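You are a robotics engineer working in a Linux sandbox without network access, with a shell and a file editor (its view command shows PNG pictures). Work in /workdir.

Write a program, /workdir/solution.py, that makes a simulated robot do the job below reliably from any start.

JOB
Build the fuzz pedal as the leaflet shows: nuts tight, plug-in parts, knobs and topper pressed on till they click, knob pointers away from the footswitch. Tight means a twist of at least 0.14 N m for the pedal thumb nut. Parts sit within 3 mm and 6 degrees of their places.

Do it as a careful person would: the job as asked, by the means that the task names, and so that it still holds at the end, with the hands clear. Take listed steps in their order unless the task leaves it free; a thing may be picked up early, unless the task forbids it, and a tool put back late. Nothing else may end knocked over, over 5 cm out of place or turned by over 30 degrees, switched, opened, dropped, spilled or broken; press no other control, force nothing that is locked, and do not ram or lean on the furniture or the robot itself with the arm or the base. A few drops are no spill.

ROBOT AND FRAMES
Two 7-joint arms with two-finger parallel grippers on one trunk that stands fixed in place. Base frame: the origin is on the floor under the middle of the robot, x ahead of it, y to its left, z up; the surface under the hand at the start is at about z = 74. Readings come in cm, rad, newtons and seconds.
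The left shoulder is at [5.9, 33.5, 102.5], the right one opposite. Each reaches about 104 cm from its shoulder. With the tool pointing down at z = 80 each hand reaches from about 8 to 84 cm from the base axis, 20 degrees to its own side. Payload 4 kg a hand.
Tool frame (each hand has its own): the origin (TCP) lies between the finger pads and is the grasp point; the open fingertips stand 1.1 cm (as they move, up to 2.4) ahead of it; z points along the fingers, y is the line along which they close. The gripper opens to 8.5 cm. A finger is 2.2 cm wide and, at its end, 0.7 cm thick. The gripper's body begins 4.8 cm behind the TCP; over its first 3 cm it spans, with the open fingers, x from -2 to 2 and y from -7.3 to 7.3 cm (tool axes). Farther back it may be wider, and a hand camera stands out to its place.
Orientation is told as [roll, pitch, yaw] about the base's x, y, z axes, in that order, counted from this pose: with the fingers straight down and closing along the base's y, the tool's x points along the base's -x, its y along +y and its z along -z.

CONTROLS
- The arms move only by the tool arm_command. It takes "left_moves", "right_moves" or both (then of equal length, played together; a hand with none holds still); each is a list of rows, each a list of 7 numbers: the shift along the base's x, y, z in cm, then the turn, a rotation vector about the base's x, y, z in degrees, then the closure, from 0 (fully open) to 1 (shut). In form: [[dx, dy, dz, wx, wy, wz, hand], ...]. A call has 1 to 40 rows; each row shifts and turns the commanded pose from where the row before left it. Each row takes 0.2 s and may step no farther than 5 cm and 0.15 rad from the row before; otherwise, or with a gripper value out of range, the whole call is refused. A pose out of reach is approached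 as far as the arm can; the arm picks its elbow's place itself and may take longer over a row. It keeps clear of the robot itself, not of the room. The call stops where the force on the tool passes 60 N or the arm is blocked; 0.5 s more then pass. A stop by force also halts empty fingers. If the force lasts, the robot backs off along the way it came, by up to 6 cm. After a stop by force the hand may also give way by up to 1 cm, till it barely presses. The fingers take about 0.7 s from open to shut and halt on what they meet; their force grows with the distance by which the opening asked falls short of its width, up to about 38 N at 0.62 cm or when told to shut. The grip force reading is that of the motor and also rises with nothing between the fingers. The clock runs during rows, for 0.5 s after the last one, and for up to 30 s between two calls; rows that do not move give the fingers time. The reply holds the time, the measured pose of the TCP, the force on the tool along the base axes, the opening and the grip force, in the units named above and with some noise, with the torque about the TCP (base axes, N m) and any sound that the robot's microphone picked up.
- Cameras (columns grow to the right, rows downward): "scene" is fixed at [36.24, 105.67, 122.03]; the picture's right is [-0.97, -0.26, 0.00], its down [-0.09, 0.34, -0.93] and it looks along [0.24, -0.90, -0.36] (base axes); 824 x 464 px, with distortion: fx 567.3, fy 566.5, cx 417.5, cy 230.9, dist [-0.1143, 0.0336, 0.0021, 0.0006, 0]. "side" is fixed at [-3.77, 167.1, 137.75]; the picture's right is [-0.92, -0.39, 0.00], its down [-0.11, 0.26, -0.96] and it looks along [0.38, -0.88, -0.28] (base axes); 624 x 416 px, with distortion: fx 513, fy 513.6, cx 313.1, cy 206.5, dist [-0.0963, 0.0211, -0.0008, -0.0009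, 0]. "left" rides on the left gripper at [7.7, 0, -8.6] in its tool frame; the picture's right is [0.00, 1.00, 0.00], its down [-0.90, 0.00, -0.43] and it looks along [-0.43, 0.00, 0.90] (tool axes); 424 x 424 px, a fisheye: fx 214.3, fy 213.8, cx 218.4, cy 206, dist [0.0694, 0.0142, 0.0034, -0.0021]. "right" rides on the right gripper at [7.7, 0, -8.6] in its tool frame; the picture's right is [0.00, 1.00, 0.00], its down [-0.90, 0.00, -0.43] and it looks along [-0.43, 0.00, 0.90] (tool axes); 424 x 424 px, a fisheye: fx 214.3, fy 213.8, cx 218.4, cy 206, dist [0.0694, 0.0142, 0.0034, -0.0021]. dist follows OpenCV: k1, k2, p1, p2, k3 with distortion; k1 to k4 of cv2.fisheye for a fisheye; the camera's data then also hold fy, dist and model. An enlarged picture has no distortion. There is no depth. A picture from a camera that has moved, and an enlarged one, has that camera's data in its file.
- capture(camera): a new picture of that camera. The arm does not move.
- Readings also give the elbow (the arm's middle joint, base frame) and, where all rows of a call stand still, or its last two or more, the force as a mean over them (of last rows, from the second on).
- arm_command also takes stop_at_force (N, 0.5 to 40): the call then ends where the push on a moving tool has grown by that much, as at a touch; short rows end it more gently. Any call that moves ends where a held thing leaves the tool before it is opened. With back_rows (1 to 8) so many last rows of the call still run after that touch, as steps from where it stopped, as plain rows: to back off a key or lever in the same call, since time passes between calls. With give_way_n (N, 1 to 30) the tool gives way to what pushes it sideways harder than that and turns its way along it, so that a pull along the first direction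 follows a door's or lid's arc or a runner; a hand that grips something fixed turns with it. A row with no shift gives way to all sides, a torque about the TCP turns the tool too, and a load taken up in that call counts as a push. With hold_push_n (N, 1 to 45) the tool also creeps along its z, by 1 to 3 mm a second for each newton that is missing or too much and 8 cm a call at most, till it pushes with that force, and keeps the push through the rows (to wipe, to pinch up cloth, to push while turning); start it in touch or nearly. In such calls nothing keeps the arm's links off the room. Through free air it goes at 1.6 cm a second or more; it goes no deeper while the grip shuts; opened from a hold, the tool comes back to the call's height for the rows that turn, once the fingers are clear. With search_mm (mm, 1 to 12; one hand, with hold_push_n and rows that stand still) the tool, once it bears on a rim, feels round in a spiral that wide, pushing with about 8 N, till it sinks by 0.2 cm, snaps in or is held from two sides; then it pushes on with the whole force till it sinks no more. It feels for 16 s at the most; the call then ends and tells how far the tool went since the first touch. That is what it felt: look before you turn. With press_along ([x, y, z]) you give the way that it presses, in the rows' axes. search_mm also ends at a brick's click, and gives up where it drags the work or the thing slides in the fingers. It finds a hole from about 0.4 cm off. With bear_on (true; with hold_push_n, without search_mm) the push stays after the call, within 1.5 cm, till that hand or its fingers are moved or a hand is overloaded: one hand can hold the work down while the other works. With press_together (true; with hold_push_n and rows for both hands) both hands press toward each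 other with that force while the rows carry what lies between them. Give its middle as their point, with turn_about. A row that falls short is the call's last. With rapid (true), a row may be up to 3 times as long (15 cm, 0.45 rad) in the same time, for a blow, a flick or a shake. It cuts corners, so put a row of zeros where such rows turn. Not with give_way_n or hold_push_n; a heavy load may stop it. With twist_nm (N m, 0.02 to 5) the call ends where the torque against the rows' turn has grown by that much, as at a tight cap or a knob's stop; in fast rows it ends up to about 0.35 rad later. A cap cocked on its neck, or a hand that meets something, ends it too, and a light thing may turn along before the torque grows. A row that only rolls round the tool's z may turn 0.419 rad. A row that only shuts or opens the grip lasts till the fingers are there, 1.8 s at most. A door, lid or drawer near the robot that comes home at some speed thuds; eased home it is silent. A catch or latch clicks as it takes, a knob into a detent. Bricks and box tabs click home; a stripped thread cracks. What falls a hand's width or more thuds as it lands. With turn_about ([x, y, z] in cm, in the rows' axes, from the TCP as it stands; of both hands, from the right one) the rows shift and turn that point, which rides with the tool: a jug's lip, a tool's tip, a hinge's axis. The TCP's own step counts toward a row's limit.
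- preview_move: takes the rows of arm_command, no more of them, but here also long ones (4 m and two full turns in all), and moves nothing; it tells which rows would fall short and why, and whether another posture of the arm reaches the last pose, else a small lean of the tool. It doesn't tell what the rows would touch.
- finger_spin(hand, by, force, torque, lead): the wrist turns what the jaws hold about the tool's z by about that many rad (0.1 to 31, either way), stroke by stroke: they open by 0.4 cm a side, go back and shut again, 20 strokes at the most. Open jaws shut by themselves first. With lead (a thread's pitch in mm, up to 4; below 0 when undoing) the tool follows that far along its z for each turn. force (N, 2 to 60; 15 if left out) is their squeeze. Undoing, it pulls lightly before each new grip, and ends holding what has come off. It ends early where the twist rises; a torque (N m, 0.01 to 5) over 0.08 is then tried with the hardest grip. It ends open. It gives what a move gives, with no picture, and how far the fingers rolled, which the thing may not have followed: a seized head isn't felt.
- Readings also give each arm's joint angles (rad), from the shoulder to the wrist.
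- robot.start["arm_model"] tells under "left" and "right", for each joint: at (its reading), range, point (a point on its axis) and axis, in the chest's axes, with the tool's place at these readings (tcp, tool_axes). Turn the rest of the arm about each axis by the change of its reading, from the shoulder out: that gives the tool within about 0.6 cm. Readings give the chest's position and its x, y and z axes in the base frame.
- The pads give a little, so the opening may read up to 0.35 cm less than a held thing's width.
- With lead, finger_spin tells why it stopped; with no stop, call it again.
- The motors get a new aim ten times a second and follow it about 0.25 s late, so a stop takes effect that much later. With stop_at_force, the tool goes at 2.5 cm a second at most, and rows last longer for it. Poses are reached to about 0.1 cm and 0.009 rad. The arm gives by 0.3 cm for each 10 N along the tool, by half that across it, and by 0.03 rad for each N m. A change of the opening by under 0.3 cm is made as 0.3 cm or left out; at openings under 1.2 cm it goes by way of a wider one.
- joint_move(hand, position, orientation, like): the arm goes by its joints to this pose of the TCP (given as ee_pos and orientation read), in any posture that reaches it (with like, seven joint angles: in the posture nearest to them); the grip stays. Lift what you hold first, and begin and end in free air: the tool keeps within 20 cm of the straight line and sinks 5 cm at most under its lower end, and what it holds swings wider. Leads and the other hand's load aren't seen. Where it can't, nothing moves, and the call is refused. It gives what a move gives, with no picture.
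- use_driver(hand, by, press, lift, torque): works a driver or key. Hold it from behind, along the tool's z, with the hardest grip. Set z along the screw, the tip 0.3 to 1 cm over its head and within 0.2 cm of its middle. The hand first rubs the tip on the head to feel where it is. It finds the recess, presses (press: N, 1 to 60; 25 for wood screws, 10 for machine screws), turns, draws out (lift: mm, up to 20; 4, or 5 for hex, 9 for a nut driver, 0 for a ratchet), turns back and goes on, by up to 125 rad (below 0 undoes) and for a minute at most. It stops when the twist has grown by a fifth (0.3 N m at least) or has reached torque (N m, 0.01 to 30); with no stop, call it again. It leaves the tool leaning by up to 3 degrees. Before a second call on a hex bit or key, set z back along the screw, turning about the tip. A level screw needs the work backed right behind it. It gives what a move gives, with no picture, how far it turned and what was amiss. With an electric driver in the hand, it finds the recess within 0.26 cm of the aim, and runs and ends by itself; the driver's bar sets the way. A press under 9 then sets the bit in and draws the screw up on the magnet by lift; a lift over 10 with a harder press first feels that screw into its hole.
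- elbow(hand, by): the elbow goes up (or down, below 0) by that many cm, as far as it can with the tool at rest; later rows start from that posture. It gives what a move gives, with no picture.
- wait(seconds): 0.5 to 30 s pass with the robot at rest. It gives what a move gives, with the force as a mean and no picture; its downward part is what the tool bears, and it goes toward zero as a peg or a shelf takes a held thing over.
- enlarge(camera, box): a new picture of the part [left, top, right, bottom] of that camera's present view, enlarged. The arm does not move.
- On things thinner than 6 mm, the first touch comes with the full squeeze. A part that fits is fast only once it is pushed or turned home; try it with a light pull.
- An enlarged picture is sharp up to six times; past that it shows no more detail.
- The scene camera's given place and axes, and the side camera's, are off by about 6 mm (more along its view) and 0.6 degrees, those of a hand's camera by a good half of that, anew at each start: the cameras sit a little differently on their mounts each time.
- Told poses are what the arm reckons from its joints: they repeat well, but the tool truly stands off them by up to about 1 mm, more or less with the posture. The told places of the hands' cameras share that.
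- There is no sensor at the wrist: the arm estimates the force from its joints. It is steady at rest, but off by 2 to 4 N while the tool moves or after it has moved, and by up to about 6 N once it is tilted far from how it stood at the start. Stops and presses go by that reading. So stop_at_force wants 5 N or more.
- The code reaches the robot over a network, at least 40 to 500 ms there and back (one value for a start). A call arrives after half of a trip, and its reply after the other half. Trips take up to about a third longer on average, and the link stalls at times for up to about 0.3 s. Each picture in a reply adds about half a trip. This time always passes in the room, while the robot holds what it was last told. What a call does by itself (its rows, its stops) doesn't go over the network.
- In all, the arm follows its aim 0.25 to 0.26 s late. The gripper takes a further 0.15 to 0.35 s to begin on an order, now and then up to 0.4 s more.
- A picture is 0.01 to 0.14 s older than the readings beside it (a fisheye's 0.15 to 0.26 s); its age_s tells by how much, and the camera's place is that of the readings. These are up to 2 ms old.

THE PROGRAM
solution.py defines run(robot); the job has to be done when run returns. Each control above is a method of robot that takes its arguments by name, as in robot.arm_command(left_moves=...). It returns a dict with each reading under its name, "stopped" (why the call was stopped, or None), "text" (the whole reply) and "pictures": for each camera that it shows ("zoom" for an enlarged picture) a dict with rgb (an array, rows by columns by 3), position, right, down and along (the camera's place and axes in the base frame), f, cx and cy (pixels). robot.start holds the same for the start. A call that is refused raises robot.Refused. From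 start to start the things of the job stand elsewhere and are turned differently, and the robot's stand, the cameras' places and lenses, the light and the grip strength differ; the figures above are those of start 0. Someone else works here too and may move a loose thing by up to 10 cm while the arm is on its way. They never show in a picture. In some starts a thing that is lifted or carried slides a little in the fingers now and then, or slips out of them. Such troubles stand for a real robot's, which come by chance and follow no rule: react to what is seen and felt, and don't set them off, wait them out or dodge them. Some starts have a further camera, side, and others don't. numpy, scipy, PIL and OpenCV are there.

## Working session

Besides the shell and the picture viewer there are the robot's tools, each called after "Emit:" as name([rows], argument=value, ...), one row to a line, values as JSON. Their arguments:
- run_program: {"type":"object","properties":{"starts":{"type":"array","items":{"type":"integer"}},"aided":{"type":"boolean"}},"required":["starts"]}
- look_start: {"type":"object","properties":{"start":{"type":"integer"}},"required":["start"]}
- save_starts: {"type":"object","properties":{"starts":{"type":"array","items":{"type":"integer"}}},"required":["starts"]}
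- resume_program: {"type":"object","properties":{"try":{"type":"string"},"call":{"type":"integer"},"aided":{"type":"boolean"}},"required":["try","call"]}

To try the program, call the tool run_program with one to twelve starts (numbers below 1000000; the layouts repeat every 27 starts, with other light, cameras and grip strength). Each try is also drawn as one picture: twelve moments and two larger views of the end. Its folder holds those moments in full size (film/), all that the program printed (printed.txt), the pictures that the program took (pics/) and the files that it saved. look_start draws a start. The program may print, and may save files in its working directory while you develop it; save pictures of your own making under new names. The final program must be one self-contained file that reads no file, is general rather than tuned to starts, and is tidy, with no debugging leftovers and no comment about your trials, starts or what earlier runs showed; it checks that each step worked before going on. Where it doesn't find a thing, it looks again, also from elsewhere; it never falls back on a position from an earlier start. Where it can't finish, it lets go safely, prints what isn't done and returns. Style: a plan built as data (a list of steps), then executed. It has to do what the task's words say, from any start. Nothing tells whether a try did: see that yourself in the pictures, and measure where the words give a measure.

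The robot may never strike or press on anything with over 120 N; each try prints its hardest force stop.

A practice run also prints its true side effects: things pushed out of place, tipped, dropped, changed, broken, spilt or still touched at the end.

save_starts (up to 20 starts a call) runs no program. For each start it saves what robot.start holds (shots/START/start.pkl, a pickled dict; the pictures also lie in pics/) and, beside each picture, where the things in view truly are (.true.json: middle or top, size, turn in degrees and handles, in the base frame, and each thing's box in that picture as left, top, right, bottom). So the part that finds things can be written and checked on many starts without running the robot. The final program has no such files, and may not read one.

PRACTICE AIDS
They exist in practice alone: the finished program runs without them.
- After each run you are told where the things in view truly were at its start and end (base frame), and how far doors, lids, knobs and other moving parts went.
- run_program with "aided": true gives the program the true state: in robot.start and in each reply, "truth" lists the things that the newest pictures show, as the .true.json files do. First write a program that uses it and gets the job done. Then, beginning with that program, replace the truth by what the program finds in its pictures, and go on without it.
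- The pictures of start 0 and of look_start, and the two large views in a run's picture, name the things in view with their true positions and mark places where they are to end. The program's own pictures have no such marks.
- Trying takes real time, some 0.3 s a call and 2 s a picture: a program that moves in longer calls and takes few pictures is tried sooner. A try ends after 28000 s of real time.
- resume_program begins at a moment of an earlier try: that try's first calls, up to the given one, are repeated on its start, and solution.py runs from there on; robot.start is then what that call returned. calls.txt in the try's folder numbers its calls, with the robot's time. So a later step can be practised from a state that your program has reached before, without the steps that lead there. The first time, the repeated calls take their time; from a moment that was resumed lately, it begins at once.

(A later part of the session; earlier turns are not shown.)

```bash
cd /workdir && cat src/p70_builder.py | head -330
```

```text
# ---------------------------------------------------------------------------- building the pedal

NUT_PITCH_MM, NUT_TORQUE = 0.8, 0.2
EASY_STRETCH = 71.3
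ATTEMPTS, SEARCHES = 8, 2
HANDY, AWKWARD = 4.0, 5.0
PUSHES, YIELD, GIVE = (6, 9, 12, 16, 20, 24, 28, 33, 39, 45), 0.019, 0.02
LEAN_PLAY, POINTER_PLAY = 3.5 * DEG, 2.5 * DEG
OUTLINE = lattice(1, 0, 1) * [8.5, 6.75, 0]

# What shows the pedal's pose, by the last big part put on, and the tips that stand through the face plate.
SIGHTS = {kind: Shape(marks=kind.shape.drawn + posts, bulk=kind.shape.solid + posts, step=0.12)
          for kind, posts in ((BASE, []), (BOARD, BASE.shape.drawn[1:]), (FACE, []))}
TIPS = {kind: Shape([Cone(radius, FACE_TOP + 0.3, top - bevel, rims=(False, True))], [Ring(radius - bevel, top)], step=0.03)
        for kinds, radius, top, bevel in (([NUT], 0.215, POST_TOP, 0.085), (KNOBS, 0.3, 5.61, 0.1), ([TOPPER], 0.5, 5.88, 0.12))
        for kind in kinds}

# A transistor's can mirrors what is around it, so its lean is told from how its lid stands over its socket.
LID, SOCKET, LID_LEVER = Shape(marks=[Ring(0.45, 0.54)], step=0.04), Shape([Cone(0.6, -1.2, -0.6)], step=0.04), 1.4


@dataclass
class Step:
    """One line of the plan. seat is the part's place in the pedal, lead_in how far above it the two first meet."""
    action: str
    kind: Kind = None
    seat: tuple = (0, 0, 0)
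    lead_in: float = 0.0

    def __str__(self):
        return self.action.replace("_", " ") + (f" the {self.kind.name}" if self.kind else "")


class Builder(Handler):
    """Carries out the steps of a plan."""

    def __init__(self, rig):
        super().__init__(rig)
        self.pedal_home, self.wanted, self.vain_searches = None, [], 0

    def seat_of(self, step):
        return self.bench.pedal @ pose(step.seat)

    # Getting a part to its seat.

    def standing(self, step, height):
        """The loose part that a trouble has left in the step's seat, at most so high over it, if there is one."""
        kind, seat = step.kind, self.seat_of(step)
        for thing in (thing for thing in self.bench.loose if thing.kind is kind):
            off = inv(seat) @ nearest_alike(kind, thing.pose, seat, pointer=True)
            upright = angle(off[:3, 2], Z) < (2 if kind in PLATES else 12) * DEG
            aligned = abs(rotvec(off)[2]) < (40 * thing.aligned if kind in KNOBS else 8) * DEG
            if upright and aligned and np.hypot(*off[:2, 3]) < 0.4 and off[2, 3] < height:
                return thing
        return None

    def choose(self, step, seats, leaning, begun):
        """Of the parts of a kind the handiest one, its next move and whether that ends at the seat."""
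        things = [thing for thing in self.bench.loose if thing.kind is step.kind]
        for thing in sorted(things, key=lambda thing: (thing is not begun, not thing.sure, gap(thing.pose, self.bench.pedal))):
            fallen = thing.tipped or thing.kind in PLATES and np.linalg.norm(flat(thing.place - self.bench.pedal[:3, 3])) < 11
            move, final = Planner(self.bench, thing).route([self.bench.ready[thing.kind]] if fallen else seats, leaning)
            if move:
                return thing, move, final and not fallen
        self.bench.loose, self.last_seen = [thing for thing in self.bench.loose if thing not in things], None
        raise Trouble(f"there is no way to take hold of the {step.kind.name}" if things else f"no {step.kind.name} is to be seen")

    def fetch(self, step, leaning=in_good_view, spare=0.0):
        """Gets a part into a hand in such a way that it can go to its seat."""
        thing = None
        for _ in range(5):
            if step.kind in SMALL_KINDS:
                self.make_way(step.kind)
            seats = seat_poses(step.kind, shifted(self.seat_of(step), spare * Z))
            thing, move, final = self.choose(step, seats, leaning, thing)
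            if final and step.kind in PLATES:
                self.hover(shifted(move.target, (step.lead_in - 2) * Z), move)
                self.sight_pedal(move.hand)
            self.pick_up(thing, move)
            if final:
                return move
            thing = self.set_down(move.hand, move.target)
        raise Trouble(f"the {step.kind.name} does not come to lie the right way")

    def sight_pedal(self, hand, place=None):
        """Measures the pedal's pose afresh from where the hand is, with a closer look at a place in it."""
        bench, host = self.bench, self.bench.lid
        views = [bench.picture(hand, at(bench.pedal, host.shape.skin), 0.8, [host, BASE])]
        if place is not None:
            views.append(bench.picture(hand, at(bench.pedal, place), 2.2, [host, BASE]))
        result = refit(views, SIGHTS[host], bench.pedal, (0.2, 0.4, 0.7), (0.5, 0.5, 0.1, 0.004, 0.004, 0.1))
        if result.score < 0.4:
            bench.astray = True
            raise Trouble("the pedal is no longer where it was")
        anchor = at(result.pose, POST_TOP * Z if place is None else place)
        bench.pedal = turned(result.pose, turn_between(result.pose[:3, 2], Z), anchor)
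        return views[-1]

    def sight_seat(self, hand, step, over):
        """The seat's pose, as seen with the part held just beside it."""
        back = -unit(flat(over[:3, 0]))
        mouth = np.add(step.seat, (step.lead_in + step.kind.shape.skin[:, 2].min()) * Z)
        hand.travel(shifted(over, 2.2 * back))
        views = [self.sight_pedal(hand, mouth)]
        if step.kind in TIPS:
            aside = max((back * 7, np.cross(Z, back) * 5, np.cross(back, Z) * 5), key=lambda way: -hand.strain(shifted(over, way)))
            hand.slide(shifted(over, aside), rest=3)
            views.append(self.bench.picture(hand, at(self.bench.pedal, mouth), 1.5, [FACE, BASE, BOARD]))
            views[0].screens = [screen for screen in views[0].screens if screen[0] is not BOARD.shape]
            foot = self.bench.pedal @ pose([*step.seat[:2], 0])
            result = refit(views, TIPS[step.kind], foot, (0.08, 0.15, 0.25), (0.15, 0.15, 0.2, 1e-4, 1e-4, 1e-4))
            if result.score > 0.4:
                return shifted(self.seat_of(step), flat(result.pose[:3, 3] - foot[:3, 3]))
        return self.seat_of(step)

    def line_up(self, step, move):
        """Brings the held part just over its seat; gives the tool's pose with the part seated."""
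        hand, load = move.hand, move.hand.load
        planned = nearest_alike(step.kind, self.seat_of(step), move.target, pointer=True)
        top = max(at(thing.pose, thing.kind.shape.skin)[:, 2].max() for thing in self.bench.in_pedal)
        rise = top + 1.0 - at(planned, step.kind.hull)[:, 2].min()
        over = shifted(planned @ inv(load.held), rise * Z)
        if hand.burdened:
            hand.travel(over)
        seat = self.seat_of(step) if hand.burdened else self.sight_seat(hand, step, over)
        view = self.look_at_load(hand)
        if step.kind in KNOBS:
            load.held = load.held @ pose(axes=rot((pointer_of([view], load.held) or 0) * Z))
        tool = nearest_alike(step.kind, seat, hand.pose @ load.held, pointer=True) @ inv(load.held)
        if not hand.within_easy_turn(tool):
            raise Trouble(f"the {step.kind.name} has turned in the fingers")
        hand.slide(shifted(tool, rise * Z))
        if rise > step.lead_in + 2 and self.descend(hand, shifted(tool, (step.lead_in + 1.2) * Z), 8) > 0.4:
            raise Trouble(f"the {step.kind.name} met something on its way to its seat")
        self.steady(hand, shifted(tool, (step.lead_in + 0.4) * Z))
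        return tool

    def wiggle(self, hand, radius, push=TOUCH):
        """Presses down while moving about a little, so that a part finds its way."""
        start, middle = hand.aim, (hand.aim @ hand.load.held if hand.load else hand.aim)[:3, 3]
        poses = []
        for k in range(1, 17):
            swing = min(1, k / 3, (16 - k) / 3)
            T = turned(start, swing * 0.4 * DEG * np.sin(0.53 * k) * Z, middle)
            poses.append(shifted(T, swing * radius * np.array([np.sin(1.31 * k), np.sin(0.83 * k), 0])))
        hand.follow(poses, hold_push_n=push, press_along=DOWNWARD)

    def work_in(self, hand, tool, enough, radii=(0.1, 0.15, 0.15, 0.2, 0.25, 0.2)):
        """Lowers the held part; tells whether the tool got within enough of the given pose."""
        for radius in radii:
            self.sink(hand, tool)
            if hand.pose[2, 3] - tool[2, 3] > enough:
                self.wiggle(hand, radius)
            if not holds(hand):
                raise Trouble(f"the {hand.load.kind.name} has left the fingers")
            if hand.pose[2, 3] - tool[2, 3] <= enough:
                return True
        return False

    def look_at_seat(self, hand, step, within):
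        """Notes where a part that has just been let go stands; it has to be within so much of its seat."""
        shape, seat, big = step.kind.shape, self.seat_of(step), step.kind in PLATES
        self.last_seen = seat[:3, 3]
        hand.slide(shifted(hand.aim, 2.5 * Z), rest=3)
        view = self.bench.picture(hand, at(seat, shape.skin), 1.0, [BASE, BOARD] if big else [])
        result = refit([view], shape, seat, (0.2, 0.4, 0.7) if big else (0.15, 0.35), (0.4, 0.4, 0.1, 0.01, 0.01, 0.05))
        if result.points > 20 and (result.score < 0.3 or gap(result.pose, seat) > within):
            raise Trouble(f"the {step.kind.name} does not sit in its seat")
        thing = Thing(step.kind, pose(result.pose[:3, 3], seat[:3, :3]))
        self.bench.loose.append(thing)
        return thing

    def inspect(self, step):
        """Looks at a small part in its seat from three sides and gives its pose in the seat's frame."""
        kind, middle = step.kind, self.seat_of(step)[:3, 3]
        hand = self.bench.nearer_hand(middle)
        views = self.bench.pictures(hand, middle, kind.shape.radius + 1, [(-3, 7, 17), (-3, -7, 17), (5, 0, 17)], [kind])
        self.sight_pedal(hand)
        seat, shifts = self.seat_of(step), (0.4, 0.4, 0.3)
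        if kind is TRANSISTOR:
            result = refit(views, LID, seat, (0.15, 0.3, 0.45), (*shifts, 1e-4, 1e-4, 1e-4))
            for view in views:
                view.screens.append((Shape(bulk=[Cone(0.58, -0.6, 0.6)]), result.pose))
            socket = refit(views, SOCKET, seat, (0.15, 0.3), (*shifts, 1e-4, 1e-4, 1e-4))
            lean = turn_between(Z, flat(result.pose[:3, 3] - socket.pose[:3, 3]) + LID_LEVER * Z)
            result.pose = turned(result.pose, lean, result.pose[:3, 3])
        else:
            result = refit(views, kind.shape, seat, (0.12, 0.25, 0.4, 0.6), (*shifts, 0.3, 0.3, 1e-4 if kind.round else 0.1))
        turn = pointer_of(views, result.pose) if kind in KNOBS else 0.0
        if result.score < 0.35 or turn is None:
            raise Trouble(f"the {kind.name} is not to be made out in its seat")
        return inv(seat) @ result.pose @ pose(axes=rot(turn * Z))

    def set_right(self, step, off):
        """Takes hold of a part that sits askew by off, turns its pointer home and rocks it upright."""
        part = Thing(step.kind, self.seat_of(step))
        planner = Planner(self.bench, part, [t for t in self.bench.things if t.kind in PLATES or gap(t.pose, part.pose) > 0.9])
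        picks = [(grip, axes, opening, costs + 100 * abs(np.cross(grip.jaw, off[:3, 2])[2]))
                 for grip, axes, opening, costs in planner.picks(part.pose)]
        move = planner.transfer(sorted(picks, key=lambda pick: pick[3].min()), [part.pose])
        if move is None:
            raise Trouble(f"no hand can take the {step.kind.name} in its seat")
        hand = move.hand
        self.hover(part.pose, move)
        self.sight_pedal(hand, step.seat)
        part.pose = self.seat_of(step)
        self.take_hold(part, move)
        foot, back = part.place - Z, -part.pose[:3, :3] @ rotvec(off)
        home = turned(hand.aim, np.clip(back[2], -0.3, 0.3) * (step.kind in KNOBS) * Z, foot)
        hand.slide(home)
        hand.follow([turned(home, share * flat(back), foot) for share in (0.3, 0.6, 0.6, 0.6, 0.3, 0)], rest=2)
        self.let_go(hand)

    def note_built(self, step):
        seat = self.seat_of(step)
        self.bench.loose = [thing for thing in self.bench.loose if thing.kind is not step.kind or gap(thing.pose, seat) > 1.5]
        self.bench.built.append((step.kind, pose(step.seat)))
        self.last_seen = None

    # Push fits.

    @property
    def clicked(self):
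        return self.rig.heard("snap", "click")

    def push_home(self, hand, home, trial, limit):
        """Pushes down ever harder till it clicks, then eases off; tells how far the tool stayed above home.

        home is the tool's height with the part right in. The push stays within trial till the part is felt to
        sink, then within limit. Under a push the arm yields away from its shoulder, so it is drawn back by as much.
        """
        start, aim, heights, idle = hand.pose[:3, 3], hand.aim, [hand.pose[2, 3]], hand.reading("force") / 2
        for before, push in itertools.pairwise(PUSHES):
            sinks = heights[-1] < home + 0.3 or len(heights) > 1 and heights[-1] < heights[1] - 0.08
            if self.clicked or push > (limit if sinks else min(trial, limit)) or heights[-1] < home - 0.4:
                break
            astray = flat(start - hand.pose[:3, 3] + GIVE * (hand.reading("force") - idle))
            back = YIELD * (push - before) * unit(flat(hand.shoulder - start)) + 0.7 * astray
            hand.follow([shifted(hand.aim, back)], 4, hold_push_n=push, press_along=DOWNWARD)
            heights.append(hand.pose[2, 3])
        if len(heights) > 1:
            hand.follow([shifted(hand.aim, flat(aim[:3, 3] - hand.aim[:3, 3]))], 4, hold_push_n=TOUCH, press_along=DOWNWARD)
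        return heights[-1] - home

    def plug_in(self, step):
        """Sets a part into its seat and pushes no harder than it keeps its place in the fingers; gives the hand."""
        move = self.fetch(step)
        hand = move.hand
        tool = self.line_up(step, move)
        self.sink(hand, tool)
        for trial, radius in ((16, 0.1), (16, 0.15), (20, 0.2), (24, 0.25), (28, None)):
            short = self.push_home(hand, tool[2, 3], trial, 16 if step.kind in TIPS else 33)
            if self.clicked or short < 0.55 * step.lead_in:
                break
            if radius is None:
                raise Trouble(f"the {step.kind.name} does not find its way in")
            self.wiggle(hand, radius)
        self.let_go(hand)
        return hand

    def push_with_fingertips(self, step, thing):
        """Presses on a part that stands in its seat but has not clicked."""
        top = np.array([*thing.place[:2], self.seat_of(step)[2, 3] + step.kind.shape.skin[:, 2].max()])
        ways = []
        for hand, tilt in itertools.product(self.rig.hands, np.arange(0, 36, 5) * DEG):
            axes = tool_axes(yaw_of(top - hand.shoulder), tilt)
            tool = pose(top - axes @ [-PAD_HALF * (tilt > 0), 0, tip_of(0)], axes)
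            ways.append((hand.strain(shifted(tool, HOVER * Z)) + 2 * tilt + 0.02 * gap(hand.pose, tool), hand, tool))
        _, hand, tool = min(ways, key=lambda way: way[0])
        hand.set_opening(0, now=False)
        hand.travel(shifted(tool, HOVER * Z))
        self.bench.loose.remove(thing)
        self.steady(hand, shifted(tool, 1.2 * Z))
        self.sink(hand, shifted(tool, -0.2 * Z))
        for push in (33, PUSHES[-1]):
            self.push_home(hand, tool[2, 3], push, push)
            if not self.clicked:
                self.wiggle(hand, 0.2, 26)
                self.wiggle(hand, 0.1)
        hand.slide(shifted(hand.aim, 2.5 * Z), 0.9)
        hand.set_opening(3)
        if not self.clicked:
            self.look_at_seat(hand, step, 0.8)
            raise Trouble(f"the {step.kind.name} does not click home")

    # Nuts.

    def spin(self, hand, by, **options):
        """Spins the nut in the fingers along its thread and gives what the robot tells of it."""
        text = self.rig.call("finger_spin", hand=hand.name, by=by, lead=NUT_PITCH_MM * np.sign(by), **options)["text"]
        hand.aim = hand.pose
        return text

    def take_on_post(self, step, nut):
        """Takes hold of a nut that was left on its post and eases it; gives the hand and its pose with the nut tight."""
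        nut.pose = level(nut.pose)
        planner = Planner(self.bench, nut)
        move = planner.transfer(planner.picks(nut.pose), [nut.pose], straight_down)
        if move is None:
            raise Trouble("no hand can take the nut on its post")
        hand = move.hand
        self.hover(nut.pose, move)
        self.bench.loose.remove(nut)
        self.last_seen = nut.place
        self.confirm(hand, nut)
        self.take_hold(nut, move)
        tool = shifted(hand.aim, (self.seat_of(step)[2, 3] - nut.place[2]) * Z)
        self.spin(hand, -2)
        hand.set_opening(0)
        return hand, tool

    # The actions of the plan.

    def get_ready(self, _step):
        for hand in self.rig.hands:
            hand.calibrate()

    def take_stock(self, _step):
        self.bench.take_stock(self.wanted)

    def lay(self, step):
        """Lowers a part onto its posts or into its place and lets go."""
        if not self.standing(step, 0.3):
            spare = 0.5 if step.kind is SPACER else 0.0
            move = self.fetch(step, spare=spare)
            tool = self.line_up(step, move)
            if not self.work_in(move.hand, shifted(tool, spare * Z), min(0.4, 0.4 * step.lead_in)):
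                raise Trouble(f"the {step.kind.name} does not go into its seat")
```

```bash
cd /workdir && cat src/p70_builder.py | tail -n +331
```

```text
            if not spare:
                self.work_in(move.hand, shifted(tool, -0.1 * Z), 0.2, (0.1, 0.15))
            self.let_go(move.hand)
            self.look_at_seat(move.hand, step, 1.0 if step.kind in PLATES else 0.6)
        self.note_built(step)

    def press(self, step):
        """Sets a part into its seat and presses till it clicks."""
        thing = self.standing(step, 0.4)
        hand = None if thing else self.plug_in(step)
        if not self.clicked:
            self.push_with_fingertips(step, thing or self.look_at_seat(hand, step, 0.8))
        self.note_built(step)

    def tuck_in(self, step):
        """Lowers a part into its cradle and pushes it down."""
        move = self.fetch(step)
        tool = self.line_up(step, move)
        if not self.work_in(move.hand, tool, 0.4 * step.lead_in):
            raise Trouble(f"the {step.kind.name} does not go into its cradle")
        self.push_home(move.hand, tool[2, 3], 20, 20)
        self.let_go(move.hand)
        self.last_seen = self.seat_of(step)[:3, 3]
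        off = self.inspect(step)
        if angle(off[:3, 2], Z) > 5 * DEG or np.linalg.norm(off[:3, 3]) > 0.4:
            raise Trouble(f"the {step.kind.name} lies askew in its cradle")
        self.note_built(step)

    def straighten(self, step):
        """Sees that a part that has clicked stands upright, a knob with its pointer away from the footswitch."""
        off = self.inspect(step)
        for _ in range(2):
            if angle(off[:3, 2], Z) < LEAN_PLAY and abs(rotvec(off)[2]) < (POINTER_PLAY if step.kind in KNOBS else LEAN_PLAY):
                return
            self.set_right(step, off)
            off = self.inspect(step)
        if swivel(off, np.eye(4)) > 4.5 * DEG:
            raise Trouble(f"the {step.kind.name} still sits askew")

    def screw(self, step):
        """Sets a nut on its post and spins it down till it is tight."""
        if self.stretch(self.seat_of(step)[:3, 3]) > EASY_STRETCH + 0.7:
            self.pedal_home = self.bench.pedal if self.pedal_home is None else self.pedal_home
            berth = self.berth(step)
            self.clear_way(berth)
            self.slide_pedal(berth, 0.6)
        if nut := self.standing(step, step.lead_in - 0.2):
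            hand, tool = self.take_on_post(step, nut)
        else:
            move = self.fetch(step, straight_down)
            hand, tool = move.hand, self.line_up(step, move)
            if not (self.work_in(hand, tool, step.lead_in - 0.42, (0.1, 0.15, 0.2)) or self.work_in(hand, tool, step.lead_in - 0.27)):
                raise Trouble("the nut does not go onto its post")
        hand.load, self.last_seen = None, self.seat_of(step)[:3, 3]
        for _ in range(4):
            text = self.spin(hand, 25, torque=NUT_TORQUE)
            if "stopped" in text:
                break
        short = hand.pose[2, 3] - tool[2, 3]
        self.let_go(hand)
        if "torque asked for" not in text or short > 0.45:
            raise Trouble("the nut did not come tight on the face plate")
        self.look_at_seat(hand, step, 0.6)
        self.note_built(step)

    def make_room(self, _step):
        self.clear_way(self.bench.pedal)

    def slide_back(self, _step):
        if self.pedal_home is not None:
            self.clear_way(self.pedal_home)
            self.slide_pedal(self.pedal_home, 2.0)

    # Making room for the fingers, and bringing the posts within reach of an upright hand.

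    def effort(self, thing, around):
        """What the best grasp of a part costs among the given things."""
        picks = Planner(self.bench, thing, [other for other in around if other is not thing]).picks(thing.pose)
        return picks[0][3].min() if picks else np.inf

    def move_aside(self, thing, keep_out):
        move, _ = Planner(self.bench, thing).route([], None, keep_out)
        if move:
            self.pick_up(thing, move)
            self.set_down(move.hand, move.target)
        return move is not None

    def roomy_shift(self, thing, group, rest):
        """The least shift of a group of things, over free bench, that leaves a part handy; or None."""
        if not group or self.effort(thing, rest) > HANDY:
            return None
        bench, top = self.bench, self.bench.mat.place[2] + 0.2
        taken = (bench.heights(rest) > top) & ~(cv2.dilate(bench.heights(group), disc(0.5)) > top)
        for shift in sorted((shift for shift in lattice(7.5, 0, 1.5) if np.linalg.norm(shift) > 2.5), key=np.linalg.norm):
            way = [[Thing(t.kind, shifted(t.pose, share * shift)) for t in group] for share in (0.5, 1)]
            outline = bench.heights(way[1] if group[0].kind is FRAME else way[0] + way[1]) > np.maximum(bench.heights([]), top)
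            if not (taken & (cv2.dilate(outline.astype(np.uint8), disc(0.4)) > 0)).any() and self.effort(thing, rest + way[1]) < HANDY:
                return shift
        return None

    def make_way(self, kind):
        """If all parts of a kind are hemmed in, frees one by moving a neighbour, the loose frame or the pedal."""
        bench = self.bench
        things, apart = [t for t in bench.loose if t.kind is kind], bench.loose + bench.fixtures
        if not things or any(self.effort(thing, bench.things) < AWKWARD for thing in things):
            return
        thing, frames = things[0], [t for t in bench.loose if t.kind is FRAME]
        near = cv2.dilate(paint(np.zeros(EXTENT, np.uint8), at(thing.pose, kind.hull), 1), disc(6)) > 0
        for other in [t for t in bench.loose if t is not thing and t.kind in SMALL_KINDS and near[cells(t.place)]]:
            if self.effort(thing, [t for t in bench.things if t is not other]) < HANDY and self.move_aside(other, near):
                return
        if (shift := self.roomy_shift(thing, frames, [t for t in bench.things if t not in frames])) is not None:
            if move := Planner(bench, frames[0]).route([shifted(frames[0].pose, shift + 0.15 * Z)], None)[0]:
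                self.pick_up(frames[0], move)
                self.set_down(move.hand, move.target)
                return
        if bench.lid is not BASE and (shift := self.roomy_shift(thing, bench.in_pedal, apart)) is not None:
            self.slide_pedal(shifted(bench.pedal, shift), 2.0)

    def stretch(self, place):
        return min(hand.forearm(place + 5.5 * Z, -Z)[1] for hand in self.rig.hands)

    def track(self, T, margin):
        """The part of the bench that the pedal passes over on its way to the pose T."""
        corners = np.concatenate([at(S, OUTLINE) for S in [self.bench.pedal] + straight(self.bench.pedal, T, 5)])
        return cv2.dilate(paint(np.zeros(EXTENT, np.uint8), corners, 1), disc(margin)) > 0

    def berth(self, step):
        """A place on the mat where an upright hand reaches the step's post, and the other bare ones if it can."""
        bench, ranked = self.bench, []
        bare = [(*xy, step.seat[2]) for xy in POSTS if not any(k is NUT and np.allclose(T[:2, 3], xy) for k, T in bench.built)]
        for dx, dy, yaw in itertools.product(np.arange(-20, 1, 0.5), np.arange(-24, 25, 1.0), np.array([0, -12, 12, -25, 25]) * DEG):
            T = shifted(turned(bench.pedal, yaw * Z, bench.pedal[:3, 3]), [dx, dy, 0])
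            if (abs(at(inv(bench.mat.pose) @ T, OUTLINE)[:, :2]) < MAT_HALF).all():
                beyond = [max(0.0, self.stretch(at(T, seat)) - EASY_STRETCH) for seat in [step.seat] + bare]
                if beyond[0] < 0.6:
                    ranked.append((np.hypot(dx, dy) + 25 * abs(yaw) + sum(min(15 * b, 12) for b in beyond), T))
        fixed = bench.heights(bench.fixtures + [t for t in bench.loose if t.kind in PLATES]) > bench.mat.place[2] + 0.2
        best = (np.inf, None)
        for cost, T in sorted(ranked, key=lambda entry: entry[0]):
            if cost < best[0] and not (self.track(T, 0.35) & fixed).any():
                best = min(best, (cost + 3 * len(self.in_the_way(T)), T), key=lambda entry: entry[0])
        if best[1] is None:
            raise Trouble("there is no room to bring the pedal within reach")
        return best[1]

    def in_the_way(self, T):
        track = self.track(T, 0.6)
        return [thing for thing in self.bench.loose if track[cells(at(thing.pose, thing.kind.shape.skin))].any()]

    def hemmed_in(self, thing, T):
        """Whether the closed pedal, in the pose T, would leave the fingers too little room to take a small part."""
        if thing.kind in PLATES or (abs(at(inv(T), thing.place)[:2]) > np.add(PLATES[BASE][0], 7)).any():
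            return False
        closed = [Thing(kind, T) for kind in (BASE, BOARD, FRAME, FACE)]
        return self.effort(thing, self.bench.loose + self.bench.fixtures + closed) > AWKWARD

    def clear_way(self, T):
        """Moves aside the small parts that the pedal would meet on its way to the pose T, or hem in there."""
        for thing in list(self.bench.loose):
            if thing in self.bench.loose and thing.kind not in PLATES and (thing in self.in_the_way(T) or self.hemmed_in(thing, T)):
                self.move_aside(thing, self.track(T, 5))

    def slide_pedal(self, T, within):
        """Slides the pedal over the mat by its topmost plate, to within so much of the pose T."""
        bench = self.bench
        lid = Thing(bench.lid, bench.pedal)
        here, there = (Planner(bench, lid, bench.loose + bench.fixtures + Planner.bulk_of(Thing(lid.kind, S))
                               + [Thing(kind, S @ seat) for kind, seat in bench.built if kind is not lid.kind])
                       for S in (bench.pedal, T))
        move = there.transfer(here.picks(lid.pose), [T])
        if move is None:
            raise Trouble("no hand can slide the pedal")
        hand = move.hand
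        self.hover(lid.pose, move)
        self.sight_pedal(hand)
        lid.pose = bench.pedal
        self.take_hold(lid, move)
        held = inv(hand.pose) @ lid.pose
        hand.drag(shifted(T, (lid.pose[2, 3] - T[2, 3]) * Z) @ inv(held))
        bench.pedal = level(shifted(hand.pose @ held, (lid.pose[2, 3] - (hand.pose @ held)[2, 3]) * Z))
        self.let_go(hand)
        hand.follow([], 2)
        self.sight_pedal(hand)
        if np.linalg.norm(flat(bench.pedal[:3, 3] - T[:3, 3])) > within:
            raise Trouble("the pedal did not slide all the way")

    # Going through the plan.

    def restock(self, step, needed):
        """Looks for the pedal if it has strayed and for needed parts that are lacking, first where one was last seen."""
        bench = self.bench
        small = bench.lacking(needed)
        if small and self.last_seen is not None:
            seat = self.seat_of(step)[:3, 3]
            with suppress(OutOfReach):
                bench.examine(self.last_seen, small, height=seat[2] + 0.3 if np.linalg.norm(flat(seat - self.last_seen)) < 1 else None)
        if bench.astray or bench.lacking(needed, needed) and self.vain_searches < SEARCHES:
            bench.take_stock(self.wanted)
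            self.vain_searches += bool(bench.lacking(needed, needed))

    def perform(self, step, later):
        """Does a step, beginning it again after a trouble; tells whether it is done."""
        self.wanted, self.vain_searches = [each.kind for each in (step, *later) if each.lead_in], 0
        for attempt in range(ATTEMPTS):
            try:
                self.free_hands()
                self.rig.sounds = ""
                if self.bench.pedal is not None:
                    self.restock(step, self.wanted if attempt else [step.kind] * bool(step.lead_in))
                getattr(self, step.action)(step)
                return True
            except Trouble as trouble:
                print(f"Trying to {step}: {trouble}.")
        return False

    def withdraw(self):
        with suppress(Trouble):
            self.free_hands()
        for hand in sorted(self.rig.hands, key=lambda hand: hand.pose[2, 3]):
            with suppress(Trouble):
                hand.go_over(hand.home)


def push_fit(kind, seat, lead_in):
    return [Step("press", kind, seat, lead_in), Step("straighten", kind, seat)]


PLAN = [Step("get_ready"),
        Step("take_stock"),
        *(Step("lay", SPACER, (*xy, 0.6), POST_TOP) for xy in POSTS),
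        Step("lay", BOARD, lead_in=POST_TOP - 1.2),
        *push_fit(MODULE, (*MODULE_SOCKET, 2.61), 0.5),
        *push_fit(TRANSISTOR, (*SOCKETS[0], 2.56), 0.5),
        *push_fit(TRANSISTOR, (*SOCKETS[1], 2.56), 0.5),
        Step("tuck_in", BATTERY, (*CRADLE, 2.21), 0.6),
        Step("make_room"),
        Step("lay", FRAME, lead_in=1.4),
        Step("lay", FACE, lead_in=1.9),
        *(Step("screw", NUT, (*xy, FACE_TOP + 0.6), POST_TOP - FACE_TOP) for xy in POSTS[::-1]),
        Step("slide_back"),
        *push_fit(TOPPER, (*FOOTSWITCH, 5.7), 0.8),
        *push_fit(BLACK_KNOB, (*POTS[0], 5.5), 1.0),
        *push_fit(TEAL_KNOB, (*POTS[1], 5.5), 1.0),
        *push_fit(RED_KNOB, (*POTS[2], 5.5), 1.0)]


def run(robot):
    builder, undone = Builder(Rig(robot)), []
    for number, step in enumerate(PLAN):
        if builder.perform(step, PLAN[number + 1:]):
            continue
        if step.action != "straighten":
            undone += PLAN[number:]
            break
        undone.append(step)
    builder.withdraw()
    print("Not done: " + "; ".join(map(str, undone)) + "." if undone else "The pedal is built.")
```

```bash
cd /workdir && cat src/p20_fit.py; cat sv.py dv.py; grep -n "PLATES\b\|^SLABS\|^RESTS" src/p15_models.py
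```

```text
# ---------------------------------------------------------------------------- fitting shapes to pictures

class View:
    """An enlarged picture of a hand camera, with the poses of the camera and the tool."""

    def __init__(self, picture, camera, tool, opening):
        self.rgb, self.camera, self.tool, self.opening = picture["rgb"], camera, tool, opening
        self.f, self.centre = picture["f"], np.array([picture["cx"], picture["cy"]])
        self.size = np.array(self.rgb.shape[1::-1])
        self.image = cv2.GaussianBlur(np.sqrt(self.rgb.astype(np.float32) + 8) * 20, (0, 0), 0.9)
        self.screens = [(gripper_shape(opening), tool)]
        self.edge_maps = {}

    @property
    def eye(self):
        return self.camera[:3, 3]

    def pixels(self, points):
        p = (points - self.eye) @ self.camera[:3, :3]
        return self.f * p[..., :2] / np.maximum(p[..., 2:], 0.1) + self.centre

    def sample(self, pixels, image=None):
        grid = np.asarray(pixels, np.float32).reshape(len(pixels), -1, 2)
        out = cv2.remap(self.image if image is None else image, grid, None, cv2.INTER_LINEAR,
                        borderMode=cv2.BORDER_REPLICATE)
        return out.reshape(*pixels.shape[:-1], -1)

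    def shows(self, points, margin=4):
        uv = self.pixels(points)
        seen = ((uv > margin) & (uv < self.size - margin)).all(-1)
        for shape, T in self.screens:
            back = inv(T)
            seen &= ~shape.hides(at(back, points), at(back, self.eye), 0.04)
        return seen

    def outline(self, shape, T, rough=False):
        """The shape's visible edge points: in space, in the picture, and their normals in the picture."""
        points, along = shape.edges(at(inv(T), self.eye), rough)
        points, along = at(T, points), along @ T[:3, :3].T
        uv = self.pixels(points)
        tangent = self.pixels(points + 0.01 * along) - uv
        seen = self.shows(points)
        return points[seen], uv[seen], unit(tangent[seen] @ [[0, 1], [-1, 0]])

    def find_edges(self, uv, normals, reach):
        """For each point, how far along its normal the likeliest edge lies, and its contrast."""
        steps = np.arange(-int(reach) - 2, int(reach) + 3.0)
        tangents = normals @ [[0, 1], [-1, 0]]
        strip = uv[:, None] + steps[:, None] * normals[:, None]
        profile = sum(self.sample(strip + s * tangents[:, None]) for s in (-1.5, 0, 1.5)) / 3
        slope = np.linalg.norm(profile[:, 2:] - profile[:, :-2], axis=2) / 2
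        mid, before, after = slope[:, 1:-1], slope[:, :-2], slope[:, 2:]
        peak = (mid >= before) & (mid > after)
        worth = peak * mid / (mid + 2 * FAINT) * np.exp(-(steps[2:-2] / reach) ** 2)
        rows, best = np.arange(len(uv)), worth.argmax(1)
        m, b, a = mid[rows, best], before[rows, best], after[rows, best]
        offset = steps[2:-2][best] + np.clip((a - b) / (4 * m - 2 * a - 2 * b + 1e-6), -0.5, 0.5)
        return offset, m * peak[rows, best]

    def edge_map(self, radius):
        """For eight directions of the normal, how firm an edge lies within radius pixels of each pixel."""
        radius = int(np.clip(round(radius), 1, 12))
        if radius not in self.edge_maps:
            gx, gy = (cv2.Sobel(self.image, cv2.CV_32F, *order, scale=1 / 8) for order in ((1, 0), (0, 1)))
            xx, xy, yy = (cv2.blur((a * b).sum(2), (3, 3)) for a, b in ((gx, gx), (gx, gy), (gy, gy)))
            disc = cv2.getStructuringElement(cv2.MORPH_ELLIPSE, (radius | 1, radius | 1))
            layers = []
            for a in np.arange(8) * np.pi / 4:
                lead = np.maximum((xx - yy) * np.cos(a) + 2 * xy * np.sin(a) - 0.3 * (xx + yy), 0) / 0.7
                firm = cv2.dilate(firmness(np.sqrt(lead)).astype(np.float32), disc)
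                layers.append(255 * cv2.GaussianBlur(firm, (0, 0), radius / 2))
            self.edge_maps = {radius: np.array(layers, np.uint8)}
        return self.edge_maps[radius]

    def motion(self, points, normals):
        """How many pixels each point goes along its normal for a shift by 1 cm along x, y and z."""
        p = (points - self.eye) @ self.camera[:3, :3]
        inward = -(normals * p[:, :2]).sum(1, keepdims=True) / p[:, 2:]
        return self.f / p[:, 2:] * np.concatenate([normals, inward], 1) @ self.camera[:3, :3].T


FAINT = 4.0


@dataclass
class Fit:
    pose: np.ndarray
    score: float
    points: int


def firmness(contrast):
    return contrast ** 2 / (contrast ** 2 + FAINT ** 2)


def match(view, shape, T, reach):
    """Edge matches of a shape in a view: points, their motion, their misses in pixels, their weights."""
    points, uv, normals = view.outline(shape, T)
    if not len(points):
        return points, points, np.zeros(0), np.zeros(0)
    miss, contrast = view.find_edges(uv, normals, reach)
    return points, view.motion(points, normals), miss, firmness(contrast)


def fit(views, shape, T, reach=0.2, slack=(1, 1, 1, 1, 1, 1), prior=None):
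    """Moves the shape till its edges lie on the pictures' edges.

    reach is how far off (cm) it may be at first; slack is how far it may differ from the prior
    along and about x, y and z. A list of shapes gives one for each view.
    """
    shapes = shape if isinstance(shape, list) else [shape] * len(views)
    prior = T if prior is None else prior
    scale = np.mean([v.f / np.linalg.norm(v.eye - T[:3, 3]) for v in views])
    stiffness = np.diag(16 / np.square(slack))
    for pixels in np.geomspace(max(reach * scale, 3), 2, 7):
        points, motion, miss, firm = map(np.concatenate, zip(*(match(*p, T, pixels) for p in zip(views, shapes))))
        J = np.concatenate([motion, np.cross(points - T[:3, 3], motion)], 1)
        off = np.concatenate([prior[:3, 3] - T[:3, 3], rotvec(prior[:3, :3] @ T[:3, :3].T)])
        step = np.zeros(6)
        for width in (0.6, 0.4, 0.3):
            weight = firm / (1 + ((miss - J @ step) / max(width * pixels, 0.8)) ** 2) ** 2
            H = J.T @ (J * weight[:, None]) + stiffness
            step = np.linalg.solve(H, J.T @ (weight * miss) + stiffness @ off)
        T = pose(T[:3, 3] + step[:3], rot(step[3:]) @ T[:3, :3])
    return Fit(T, *agreement(views, shapes, T))


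def refit(views, shape, T, reaches, slack):
    """The best of several fits near a known pose, each begun with another reach."""
    fits = [fit(views, shape, fit(views, shape, T, reach, slack).pose, 0.07, slack, T) for reach in reaches]
    return max(fits, key=lambda result: result.score)


def agreement(views, shapes, T):
    """The share of the visible edge points that lie on an edge, and how many are visible."""
    shapes = shapes if isinstance(shapes, list) else [shapes] * len(views)
    _, _, miss, firm = map(np.concatenate, zip(*(match(*p, T, 3) for p in zip(views, shapes))))
    return float((firm * np.exp(-(miss / 1.8) ** 2)).sum() / max(len(miss), 1)), len(miss)


def lattice(xy, z, step):
    """Shifts of up to xy sideways and z upward or downward."""
    ranges = [np.arange(-int(r / step), int(r / step) + 1) * step for r in (xy, xy, z)]
    return np.stack(np.meshgrid(*ranges), -1).reshape(-1, 3)


def scan(views, shape, poses, shifts, tolerance):
    """Tries each pose with each shift; gives for each pose its best score and place, the best first."""
    shapes = shape if isinstance(shape, list) else [shape] * len(views)
    middle = poses[0][:3, 3]
    tables = []
    for view in views:
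        moves = np.round(view.pixels(middle + shifts) - view.pixels(middle)).astype(int).clip(-200, 200)
        pad = int(abs(moves).max())
        edges = np.pad(view.edge_map(tolerance * view.f / np.linalg.norm(view.eye - middle)), ((0, 0), (pad, pad), (pad, pad)))
        moves, which = np.unique(moves @ [1, edges.shape[2]], return_inverse=True)
        tables.append((edges, pad, moves, which))
    found = []
    for T in poses:
        total, count = np.zeros(len(shifts)), 4
        for view, shape, (edges, pad, moves, which) in zip(views, shapes, tables):
            _, uv, normals = view.outline(shape, T, rough=True)
            layer = np.round(np.arctan2(normals[:, 1], normals[:, 0]) * 8 / np.pi).astype(int) % 8
            index = np.ravel_multi_index((layer, *(np.round(uv).astype(int) + pad).T[::-1]), edges.shape)
            total += edges.ravel()[index[:, None] + moves].sum(0, dtype=np.uint32)[which]
            count += len(uv)
        found.append((total.max() / count / 255, shifted(T, shifts[total.argmax()])))
    return sorted(found, key=lambda entry: -entry[0])
"""python3 sv.py rundir firstcall stateName [kind]: redo the survey's spots offline"""
from dv import *
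import sys
from types import SimpleNamespace as NS
def bench_of(d,state,n0,ntiles=10):
    S=pickle.load(open(f'{d}/state{state}.pkl','rb'))
    rig=Rig(NS(start=pickle.load(open(d+'/start.pkl','rb'))));B=Bench(rig)
    B.mat.pose=S['mat'];B.pedal=S['pedal'];B.clutter=S['clutter'].astype(np.float32);B.astray=False
    B.loose=[Thing(KIND[n],T,a) for n,T,a in S['loose']];B.fixtures=FIX(S)
    B.built=[(KIND[n],T) for n,T in S['built']]
    if n0 is not None:
        V=[]
        for r in iviews(d):
            if r['n']>=n0 and r['tag']=='photograph':V.append(mk(r))
            if len(V)==ntiles:break
        B.tiles=[Tile(v,m,B.mat.place[2]+.2) for v,m in zip(V,NEAR_TILES)]
    return B
if __name__=='__main__':
    B=bench_of('runs/'+sys.argv[1],sys.argv[3],int(sys.argv[2]))
    kinds=[k for k in SMALL_KINDS if len(sys.argv)<5 or sys.argv[4] in k.name]
    keep=B.loose;B.loose=[t for t in keep if t.kind in PLATES]
    rgb,src=mosaic(B.tiles);im=rgb[..., ::-1].copy()
    S=sorted(B.spots(False),key=lambda s:-s.promise(kinds))[:50]
    for s in S:
        r,c=cells(s.place);cv2.circle(im,(int(c),int(r)),14,(255,0,255),1)
    im=np.ascontiguousarray(im[::-1,::-1][150:720,150:1350])
    for s in S:
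        r,c=cells(s.place);cv2.putText(im,f'{s.promise(kinds):.2f}',(1499-int(c)-150+10,799-int(r)-150),0,.4,(0,255,255),1)
    cv2.imwrite('pics/a.png',im)
from lib import *
import pickle,glob
from tile import tile
np.set_printoptions(precision=3,suppress=True,linewidth=170)
def told(p):
    R=np.stack([p['right'],p['down'],p['along']],1);u,_,vt=np.linalg.svd(R)
    return pose(p['position'],u@vt)
NOM=pose([7.69,0,-8.59],np.stack([[0,1,0],unit([-.9027,0,-.4303]),unit([-.4303,0,.9027])],1))
def oldview(f,opening=8.53,fix=np.eye(4)):
    p=pickle.load(open(f,'rb'));c=told(p)
    return View(p,c@fix,c@inv(NOM),opening)
def draw(v,items,scale=2,crop=None,gamma=.8):
    im=cv2.resize((255*(v.rgb[...,::-1]/255.)**gamma).astype(np.uint8),None,fx=scale,fy=scale,interpolation=cv2.INTER_CUBIC)
    allp=[]
    for k,(s,T) in enumerate(items):
        _,uv,_=v.outline(s,T)
        for u in (uv+.5)*scale-.5:
            cv2.circle(im,tuple(int(round(a*16)) for a in u),12,[(255,0,255),(0,255,255),(0,0,255),(255,255,0)][k%4],-1,cv2.LINE_AA,4);allp.append(u)
    if crop and allp:
        c=((np.min(allp,0)+np.max(allp,0))/2).astype(int)
        im=cv2.getRectSubPix(im,(crop,crop),(float(c[0]),float(c[1])))
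    return im
def loadall(f):
    out=[]
    with open(f,'rb') as h:
        while True:
            try:out.append(pickle.load(h))
            except EOFError:return out
def run_dir(k):
    return sorted(glob.glob(f'/workdir/runs/{int(k):03d}_*'))[-1] if str(k).isdigit() else k
def views(d):
    out=[]
    for r in loadall(run_dir(d)+'/views.pkl'):
        r['rgb']=cv2.imdecode(r.pop('jpg'),1)
        v=View(r,r['camera'],r['tool'],r['opening']);v.n=r['n'];v.tag=r['tag'];v.hand=r['hand'];v.truth=r['truth'];out.append(v)
    return out
def log(d):return loadall(run_dir(d)+'/log.pkl')
def label(im,t):
    im=np.ascontiguousarray(im).copy();cv2.putText(im,str(t),(3,14),0,.5,(255,0,255),1);return im
def sheet(V,out='pics/a.png',cols=4,scale=1):tile([label(v.rgb[...,::-1],f'{v.n} {v.tag}') for v in V],out,cols,scale)
def iviews(d):
    with open(run_dir(d)+'/views.pkl','rb') as h:
        while True:
            try:yield pickle.load(h)
            except EOFError:return
def mk(r):
    r=dict(r);r['rgb']=cv2.imdecode(r.pop('jpg'),1)
    v=View(r,r['camera'],r['tool'],r['opening']);v.n=r['n'];v.tag=r['tag'];v.hand=r['hand'];v.truth=r['truth'];return v
def pick(d,n,count=1):
    out=[]
    for r in iviews(d):
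        if r['n']>=n:out.append(mk(r))
        if len(out)==count:break
    return out
KIND={k.name:k for k in SMALL_KINDS+list(PLATES)+list(RESTS.values())}
def FIX(S):
    old=iter(RESTS.values());return [Thing(next(old) if n=='rests' else KIND[n],T) for n,T in S['fixtures']]
154:RESTS = {kind: Kind(f"{kind.name}'s rests", Shape(bulk=[Box((-x, x), (s * (y - 0.55), s * (y + 0.55)), (0, 0.95)) for s in (-1, 1)]), ())
161:PLATES = {BASE: ((8.5, 6.5), 1.08), BOARD: ((8.1, 6.1), 1.07 - BOARD_TOP), FRAME: ((8.5, 6.5), 0.0),
163:SLABS = {BASE: 0.0, BOARD: BOARD_TOP, FACE: FACE_TOP}
```

```bash
cd /workdir && sed -n 120,172p src/p15_models.py; for s in 165 168 169 170 171; do echo == $s; grep -n "face" runs/032_start$s/printed.txt | head -12; ls runs/032_start$s | tr '\n' ' '; echo; done
```

```text
    return Shape(solids, marks, bulk, step=0.12)


def frame_shape():
    walls, marks = [], []
    for s in (-1, 1):
        walls += [Box((-8.5, 8.5), (s * 6.25, s * 6.5), (0, 4)), Box((s * 8.25, s * 8.5), (-6.5, 6.5), (0, 4)),
                  Box((-1.8, 1.8), (s * 6.5, s * 6.75), (1.3, 2.7))]
        for x, y, z, inward in ((8.5, 6.5, 4, 0), (8.25, 6.25, 4, 0), (8.5, 6.5, 0, -1), (8.25, 6.25, 0, 1)):
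            marks += [Stroke((-x, s * y, z), (x, s * y, z), -s * inward * Y if inward else Z),
                      Stroke((s * x, -y, z), (s * x, y, z), -s * inward * X if inward else Z)]
    return Shape(marks=marks, bulk=walls, step=0.12)


def face_shape():
    z = FACE_TOP
    holes = [Ring(0.3, z, xy) for xy in POSTS] + [Ring(0.45, z, xy) for xy in POTS] + [Ring(0.7, z, FOOTSWITCH)]
    handle = [Box((0.15, 0.85), (-3.8, 3.8), (z + 1.7, z + 2.4))] + [Cone(0.35, z, z + 1.7, (0.5, y)) for y in (-3.5, 3.5)]
    return Shape([Box((-8.5, 8.5), (-6.5, 6.5), (z - 0.2, z), UNDERSIDE)], holes, handle, step=0.12)


SPACER = Kind("spacer", spacer_shape(), ("pale",), (X,), True)
NUT = Kind("thumb nut", nut_shape(), ("gold",), (), True)
TRANSISTOR = Kind("transistor", transistor_shape(), (), (), True)
MODULE = Kind("module", module_shape(), ("red",), (Z,))
BATTERY = Kind("battery", battery_shape(), ("gold", "dark"), (X, Y, Z))
TOPPER = Kind("topper", Shape([Cone(1.25, -0.6, 0.6, top=1.12)], [Ring(0.54, -0.6, side=-1)]), (), (), True)
BLACK_KNOB, TEAL_KNOB, RED_KNOB = (Kind(f"{name} knob", knob_shape(), (colour,), (), True)
                                   for name, colour in (("black", "dark"), ("teal", "teal"), ("red", "red")))
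BASE = Kind("base", base_shape(), ("grey",), (Z,))
BOARD = Kind("circuit board", board_shape(), ("green",))
FRAME = Kind("wall frame", frame_shape(), ("orange",), (Z,))
FACE = Kind("face plate", face_shape(), ("cream",))
HOLDER = Kind("holder", Shape([Box((-1.5, 1.5), (-6.3, 6.3), (0, 0.8), UNDERSIDE)], step=0.12), ("dark",), (Z,))
RESTS = {kind: Kind(f"{kind.name}'s rests", Shape(bulk=[Box((-x, x), (s * (y - 0.55), s * (y + 0.55)), (0, 0.95)) for s in (-1, 1)]), ())
         for kind, x, y in ((BOARD, 6.15, 3.4), (FACE, 7.15, 3.55))}
MAT = Kind("mat", Shape(bulk=[Box((-16, 16), (-38, 38), (-1.1, 0))]), ("blue",))
KNOBS = [BLACK_KNOB, TEAL_KNOB, RED_KNOB]
SMALL_KINDS = [SPACER, NUT, *KNOBS, TOPPER, TRANSISTOR, MODULE, BATTERY]

# The big parts: half their length and width, and the height of their origin over the mat as they lie ready.
PLATES = {BASE: ((8.5, 6.5), 1.08), BOARD: ((8.1, 6.1), 1.07 - BOARD_TOP), FRAME: ((8.5, 6.5), 0.0),
          FACE: ((8.5, 6.5), 1.2 - FACE_TOP), HOLDER: ((1.5, 6.3), 0.0)}
SLABS = {BASE: 0.0, BOARD: BOARD_TOP, FACE: FACE_TOP}

# For round parts: the width, and the stretch of the axis along which the pads touch.
BARRELS = {SPACER: (1.4, -0.6, 0.6), NUT: (2.07, -0.3, 0.6), TRANSISTOR: (0.95, -0.5, 0.57), TOPPER: (2.45, -0.6, 0.6),
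           **{knob: (2.12, -0.9, 0.88) for knob in KNOBS}}

BORE = Shape(marks=[mark for mark in NUT.shape.drawn if isinstance(mark, Ring)], bulk=NUT.shape.solid, step=0.04)

# Pins and legs, as corner points.
PRONGS = {TRANSISTOR: [Cone(0.27, -1.1, -0.6).skin(0.3)], MODULE: [Box((-0.2, 0.2), (-0.78, 0.78), (-1.15, -0.64)).skin(0.3)]}
== 165
14:dropped on purpose: face plate
15:Trying to lay the face plate: the left hand was stopped on its way: let fall for practice.
16:Trying to lay the face plate: no face plate is to be seen.
17:Trying to lay the face plate: no face plate is to be seen.
18:Trying to lay the face plate: no face plate is to be seen.
19:Trying to lay the face plate: no face plate is to be seen.
20:Trying to lay the face plate: no face plate is to be seen.
21:Trying to lay the face plate: no face plate is to be seen.
22:Trying to lay the face plate: no face plate is to be seen.
23:FAILED 16 lay the face plate
calls.txt dev.txt film film.png fits.pkl log.pkl pics printed.txt solution.py start.pkl state1.pkl state15.pkl state16.pkl state17.pkl state2.pkl state3.pkl state4.pkl state5.pkl state6.pkl state7.pkl state8.pkl state9.pkl stateS149.pkl stateS213.pkl stateS343.pkl stateS371.pkl stateS399.pkl stateS427.pkl stateS455.pkl stateS483.pkl stateS551.pkl stateS630.pkl stateS664.pkl views.pkl 
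== 168
11:dropped on purpose: face plate
12:Trying to lay the face plate: the left hand was stopped on its way: let fall for practice.
13:Trying to lay the face plate: no face plate is to be seen.
14:Trying to lay the face plate: no face plate is to be seen.
15:Trying to lay the face plate: no face plate is to be seen.
16:Trying to lay the face plate: no face plate is to be seen.
17:Trying to lay the face plate: no face plate is to be seen.
18:Trying to lay the face plate: no face plate is to be seen.
19:Trying to lay the face plate: no face plate is to be seen.
20:FAILED 16 lay the face plate
calls.txt dev.txt film film.png fits.pkl log.pkl pics printed.txt solution.py start.pkl state1.pkl state15.pkl state16.pkl state17.pkl state2.pkl state3.pkl state4.pkl state5.pkl state6.pkl state7.pkl state8.pkl state9.pkl stateS153.pkl stateS394.pkl stateS426.pkl stateS458.pkl stateS490.pkl stateS557.pkl stateS591.pkl views.pkl 
== 169
8:dropped on purpose: face plate
9:Trying to lay the face plate: the left hand was stopped on its way: let fall for practice.
10:Trying to lay the face plate: no face plate is to be seen.
11:Trying to lay the face plate: no face plate is to be seen.
12:Trying to lay the face plate: no face plate is to be seen.
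13:Trying to lay the face plate: no face plate is to be seen.
14:Trying to lay the face plate: no face plate is to be seen.
15:Trying to lay the face plate: no face plate is to be seen.
16:Trying to lay the face plate: no face plate is to be seen.
17:FAILED 16 lay the face plate
calls.txt dev.txt film film.png fits.pkl log.pkl pics printed.txt solution.py start.pkl state1.pkl state15.pkl state16.pkl state17.pkl state2.pkl state3.pkl state4.pkl state5.pkl state6.pkl state7.pkl state8.pkl state9.pkl stateS151.pkl stateS232.pkl stateS304.pkl stateS344.pkl stateS520.pkl stateS548.pkl views.pkl 
== 170
8:dropped on purpose: face plate
9:Trying to lay the face plate: the left hand was stopped on its way: let fall for practice.
10:Trying to lay the face plate: no face plate is to be seen.
11:Trying to lay the face plate: the fingers met something on their way to the face plate.
12:Trying to lay the face plate: the fingers met something on their way to the face plate.
13:Trying to lay the face plate: the fingers met something on their way to the face plate.
14:Trying to lay the face plate: the fingers met something on their way to the face plate.
15:Trying to lay the face plate: the fingers met something on their way to the face plate.
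16:Trying to lay the face plate: the fingers met something on their way to the face plate.
17:FAILED 16 lay the face plate
calls.txt dev.txt film film.png fits.pkl log.pkl pics printed.txt solution.py start.pkl state1.pkl state15.pkl state16.pkl state17.pkl state2.pkl state3.pkl state4.pkl state5.pkl state6.pkl state7.pkl state8.pkl state9.pkl stateS193.pkl stateS254.pkl stateS495.pkl stateS532.pkl stateS614.pkl stateS648.pkl stateS688.pkl stateS728.pkl stateS768.pkl stateS808.pkl stateS848.pkl views.pkl 
== 171
9:dropped on purpose: face plate
10:Trying to lay the face plate: the left hand was stopped on its way: let fall for practice.
11:Trying to lay the face plate: the fingers met something on their way to the face plate.
12:Trying to lay the face plate: the fingers met something on their way to the face plate.
13:Trying to lay the face plate: the fingers met something on their way to the face plate.
14:Trying to lay the face plate: there is no way to take hold of the face plate.
15:Trying to lay the face plate: there is no way to take hold of the face plate.
16:Trying to lay the face plate: the fingers met something on their way to the face plate.
17:Trying to lay the face plate: no face plate is to be seen.
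18:FAILED 16 lay the face plate
calls.txt dev.txt film film.png fits.pkl log.pkl pics printed.txt solution.py start.pkl state1.pkl state15.pkl state16.pkl state17.pkl state2.pkl state3.pkl state4.pkl state5.pkl state6.pkl state7.pkl state8.pkl state9.pkl stateS159.pkl stateS243.pkl stateS322.pkl stateS479.pkl stateS557.pkl stateS597.pkl stateS637.pkl stateS677.pkl stateS711.pkl stateS745.pkl stateS785.pkl views.pkl 
```

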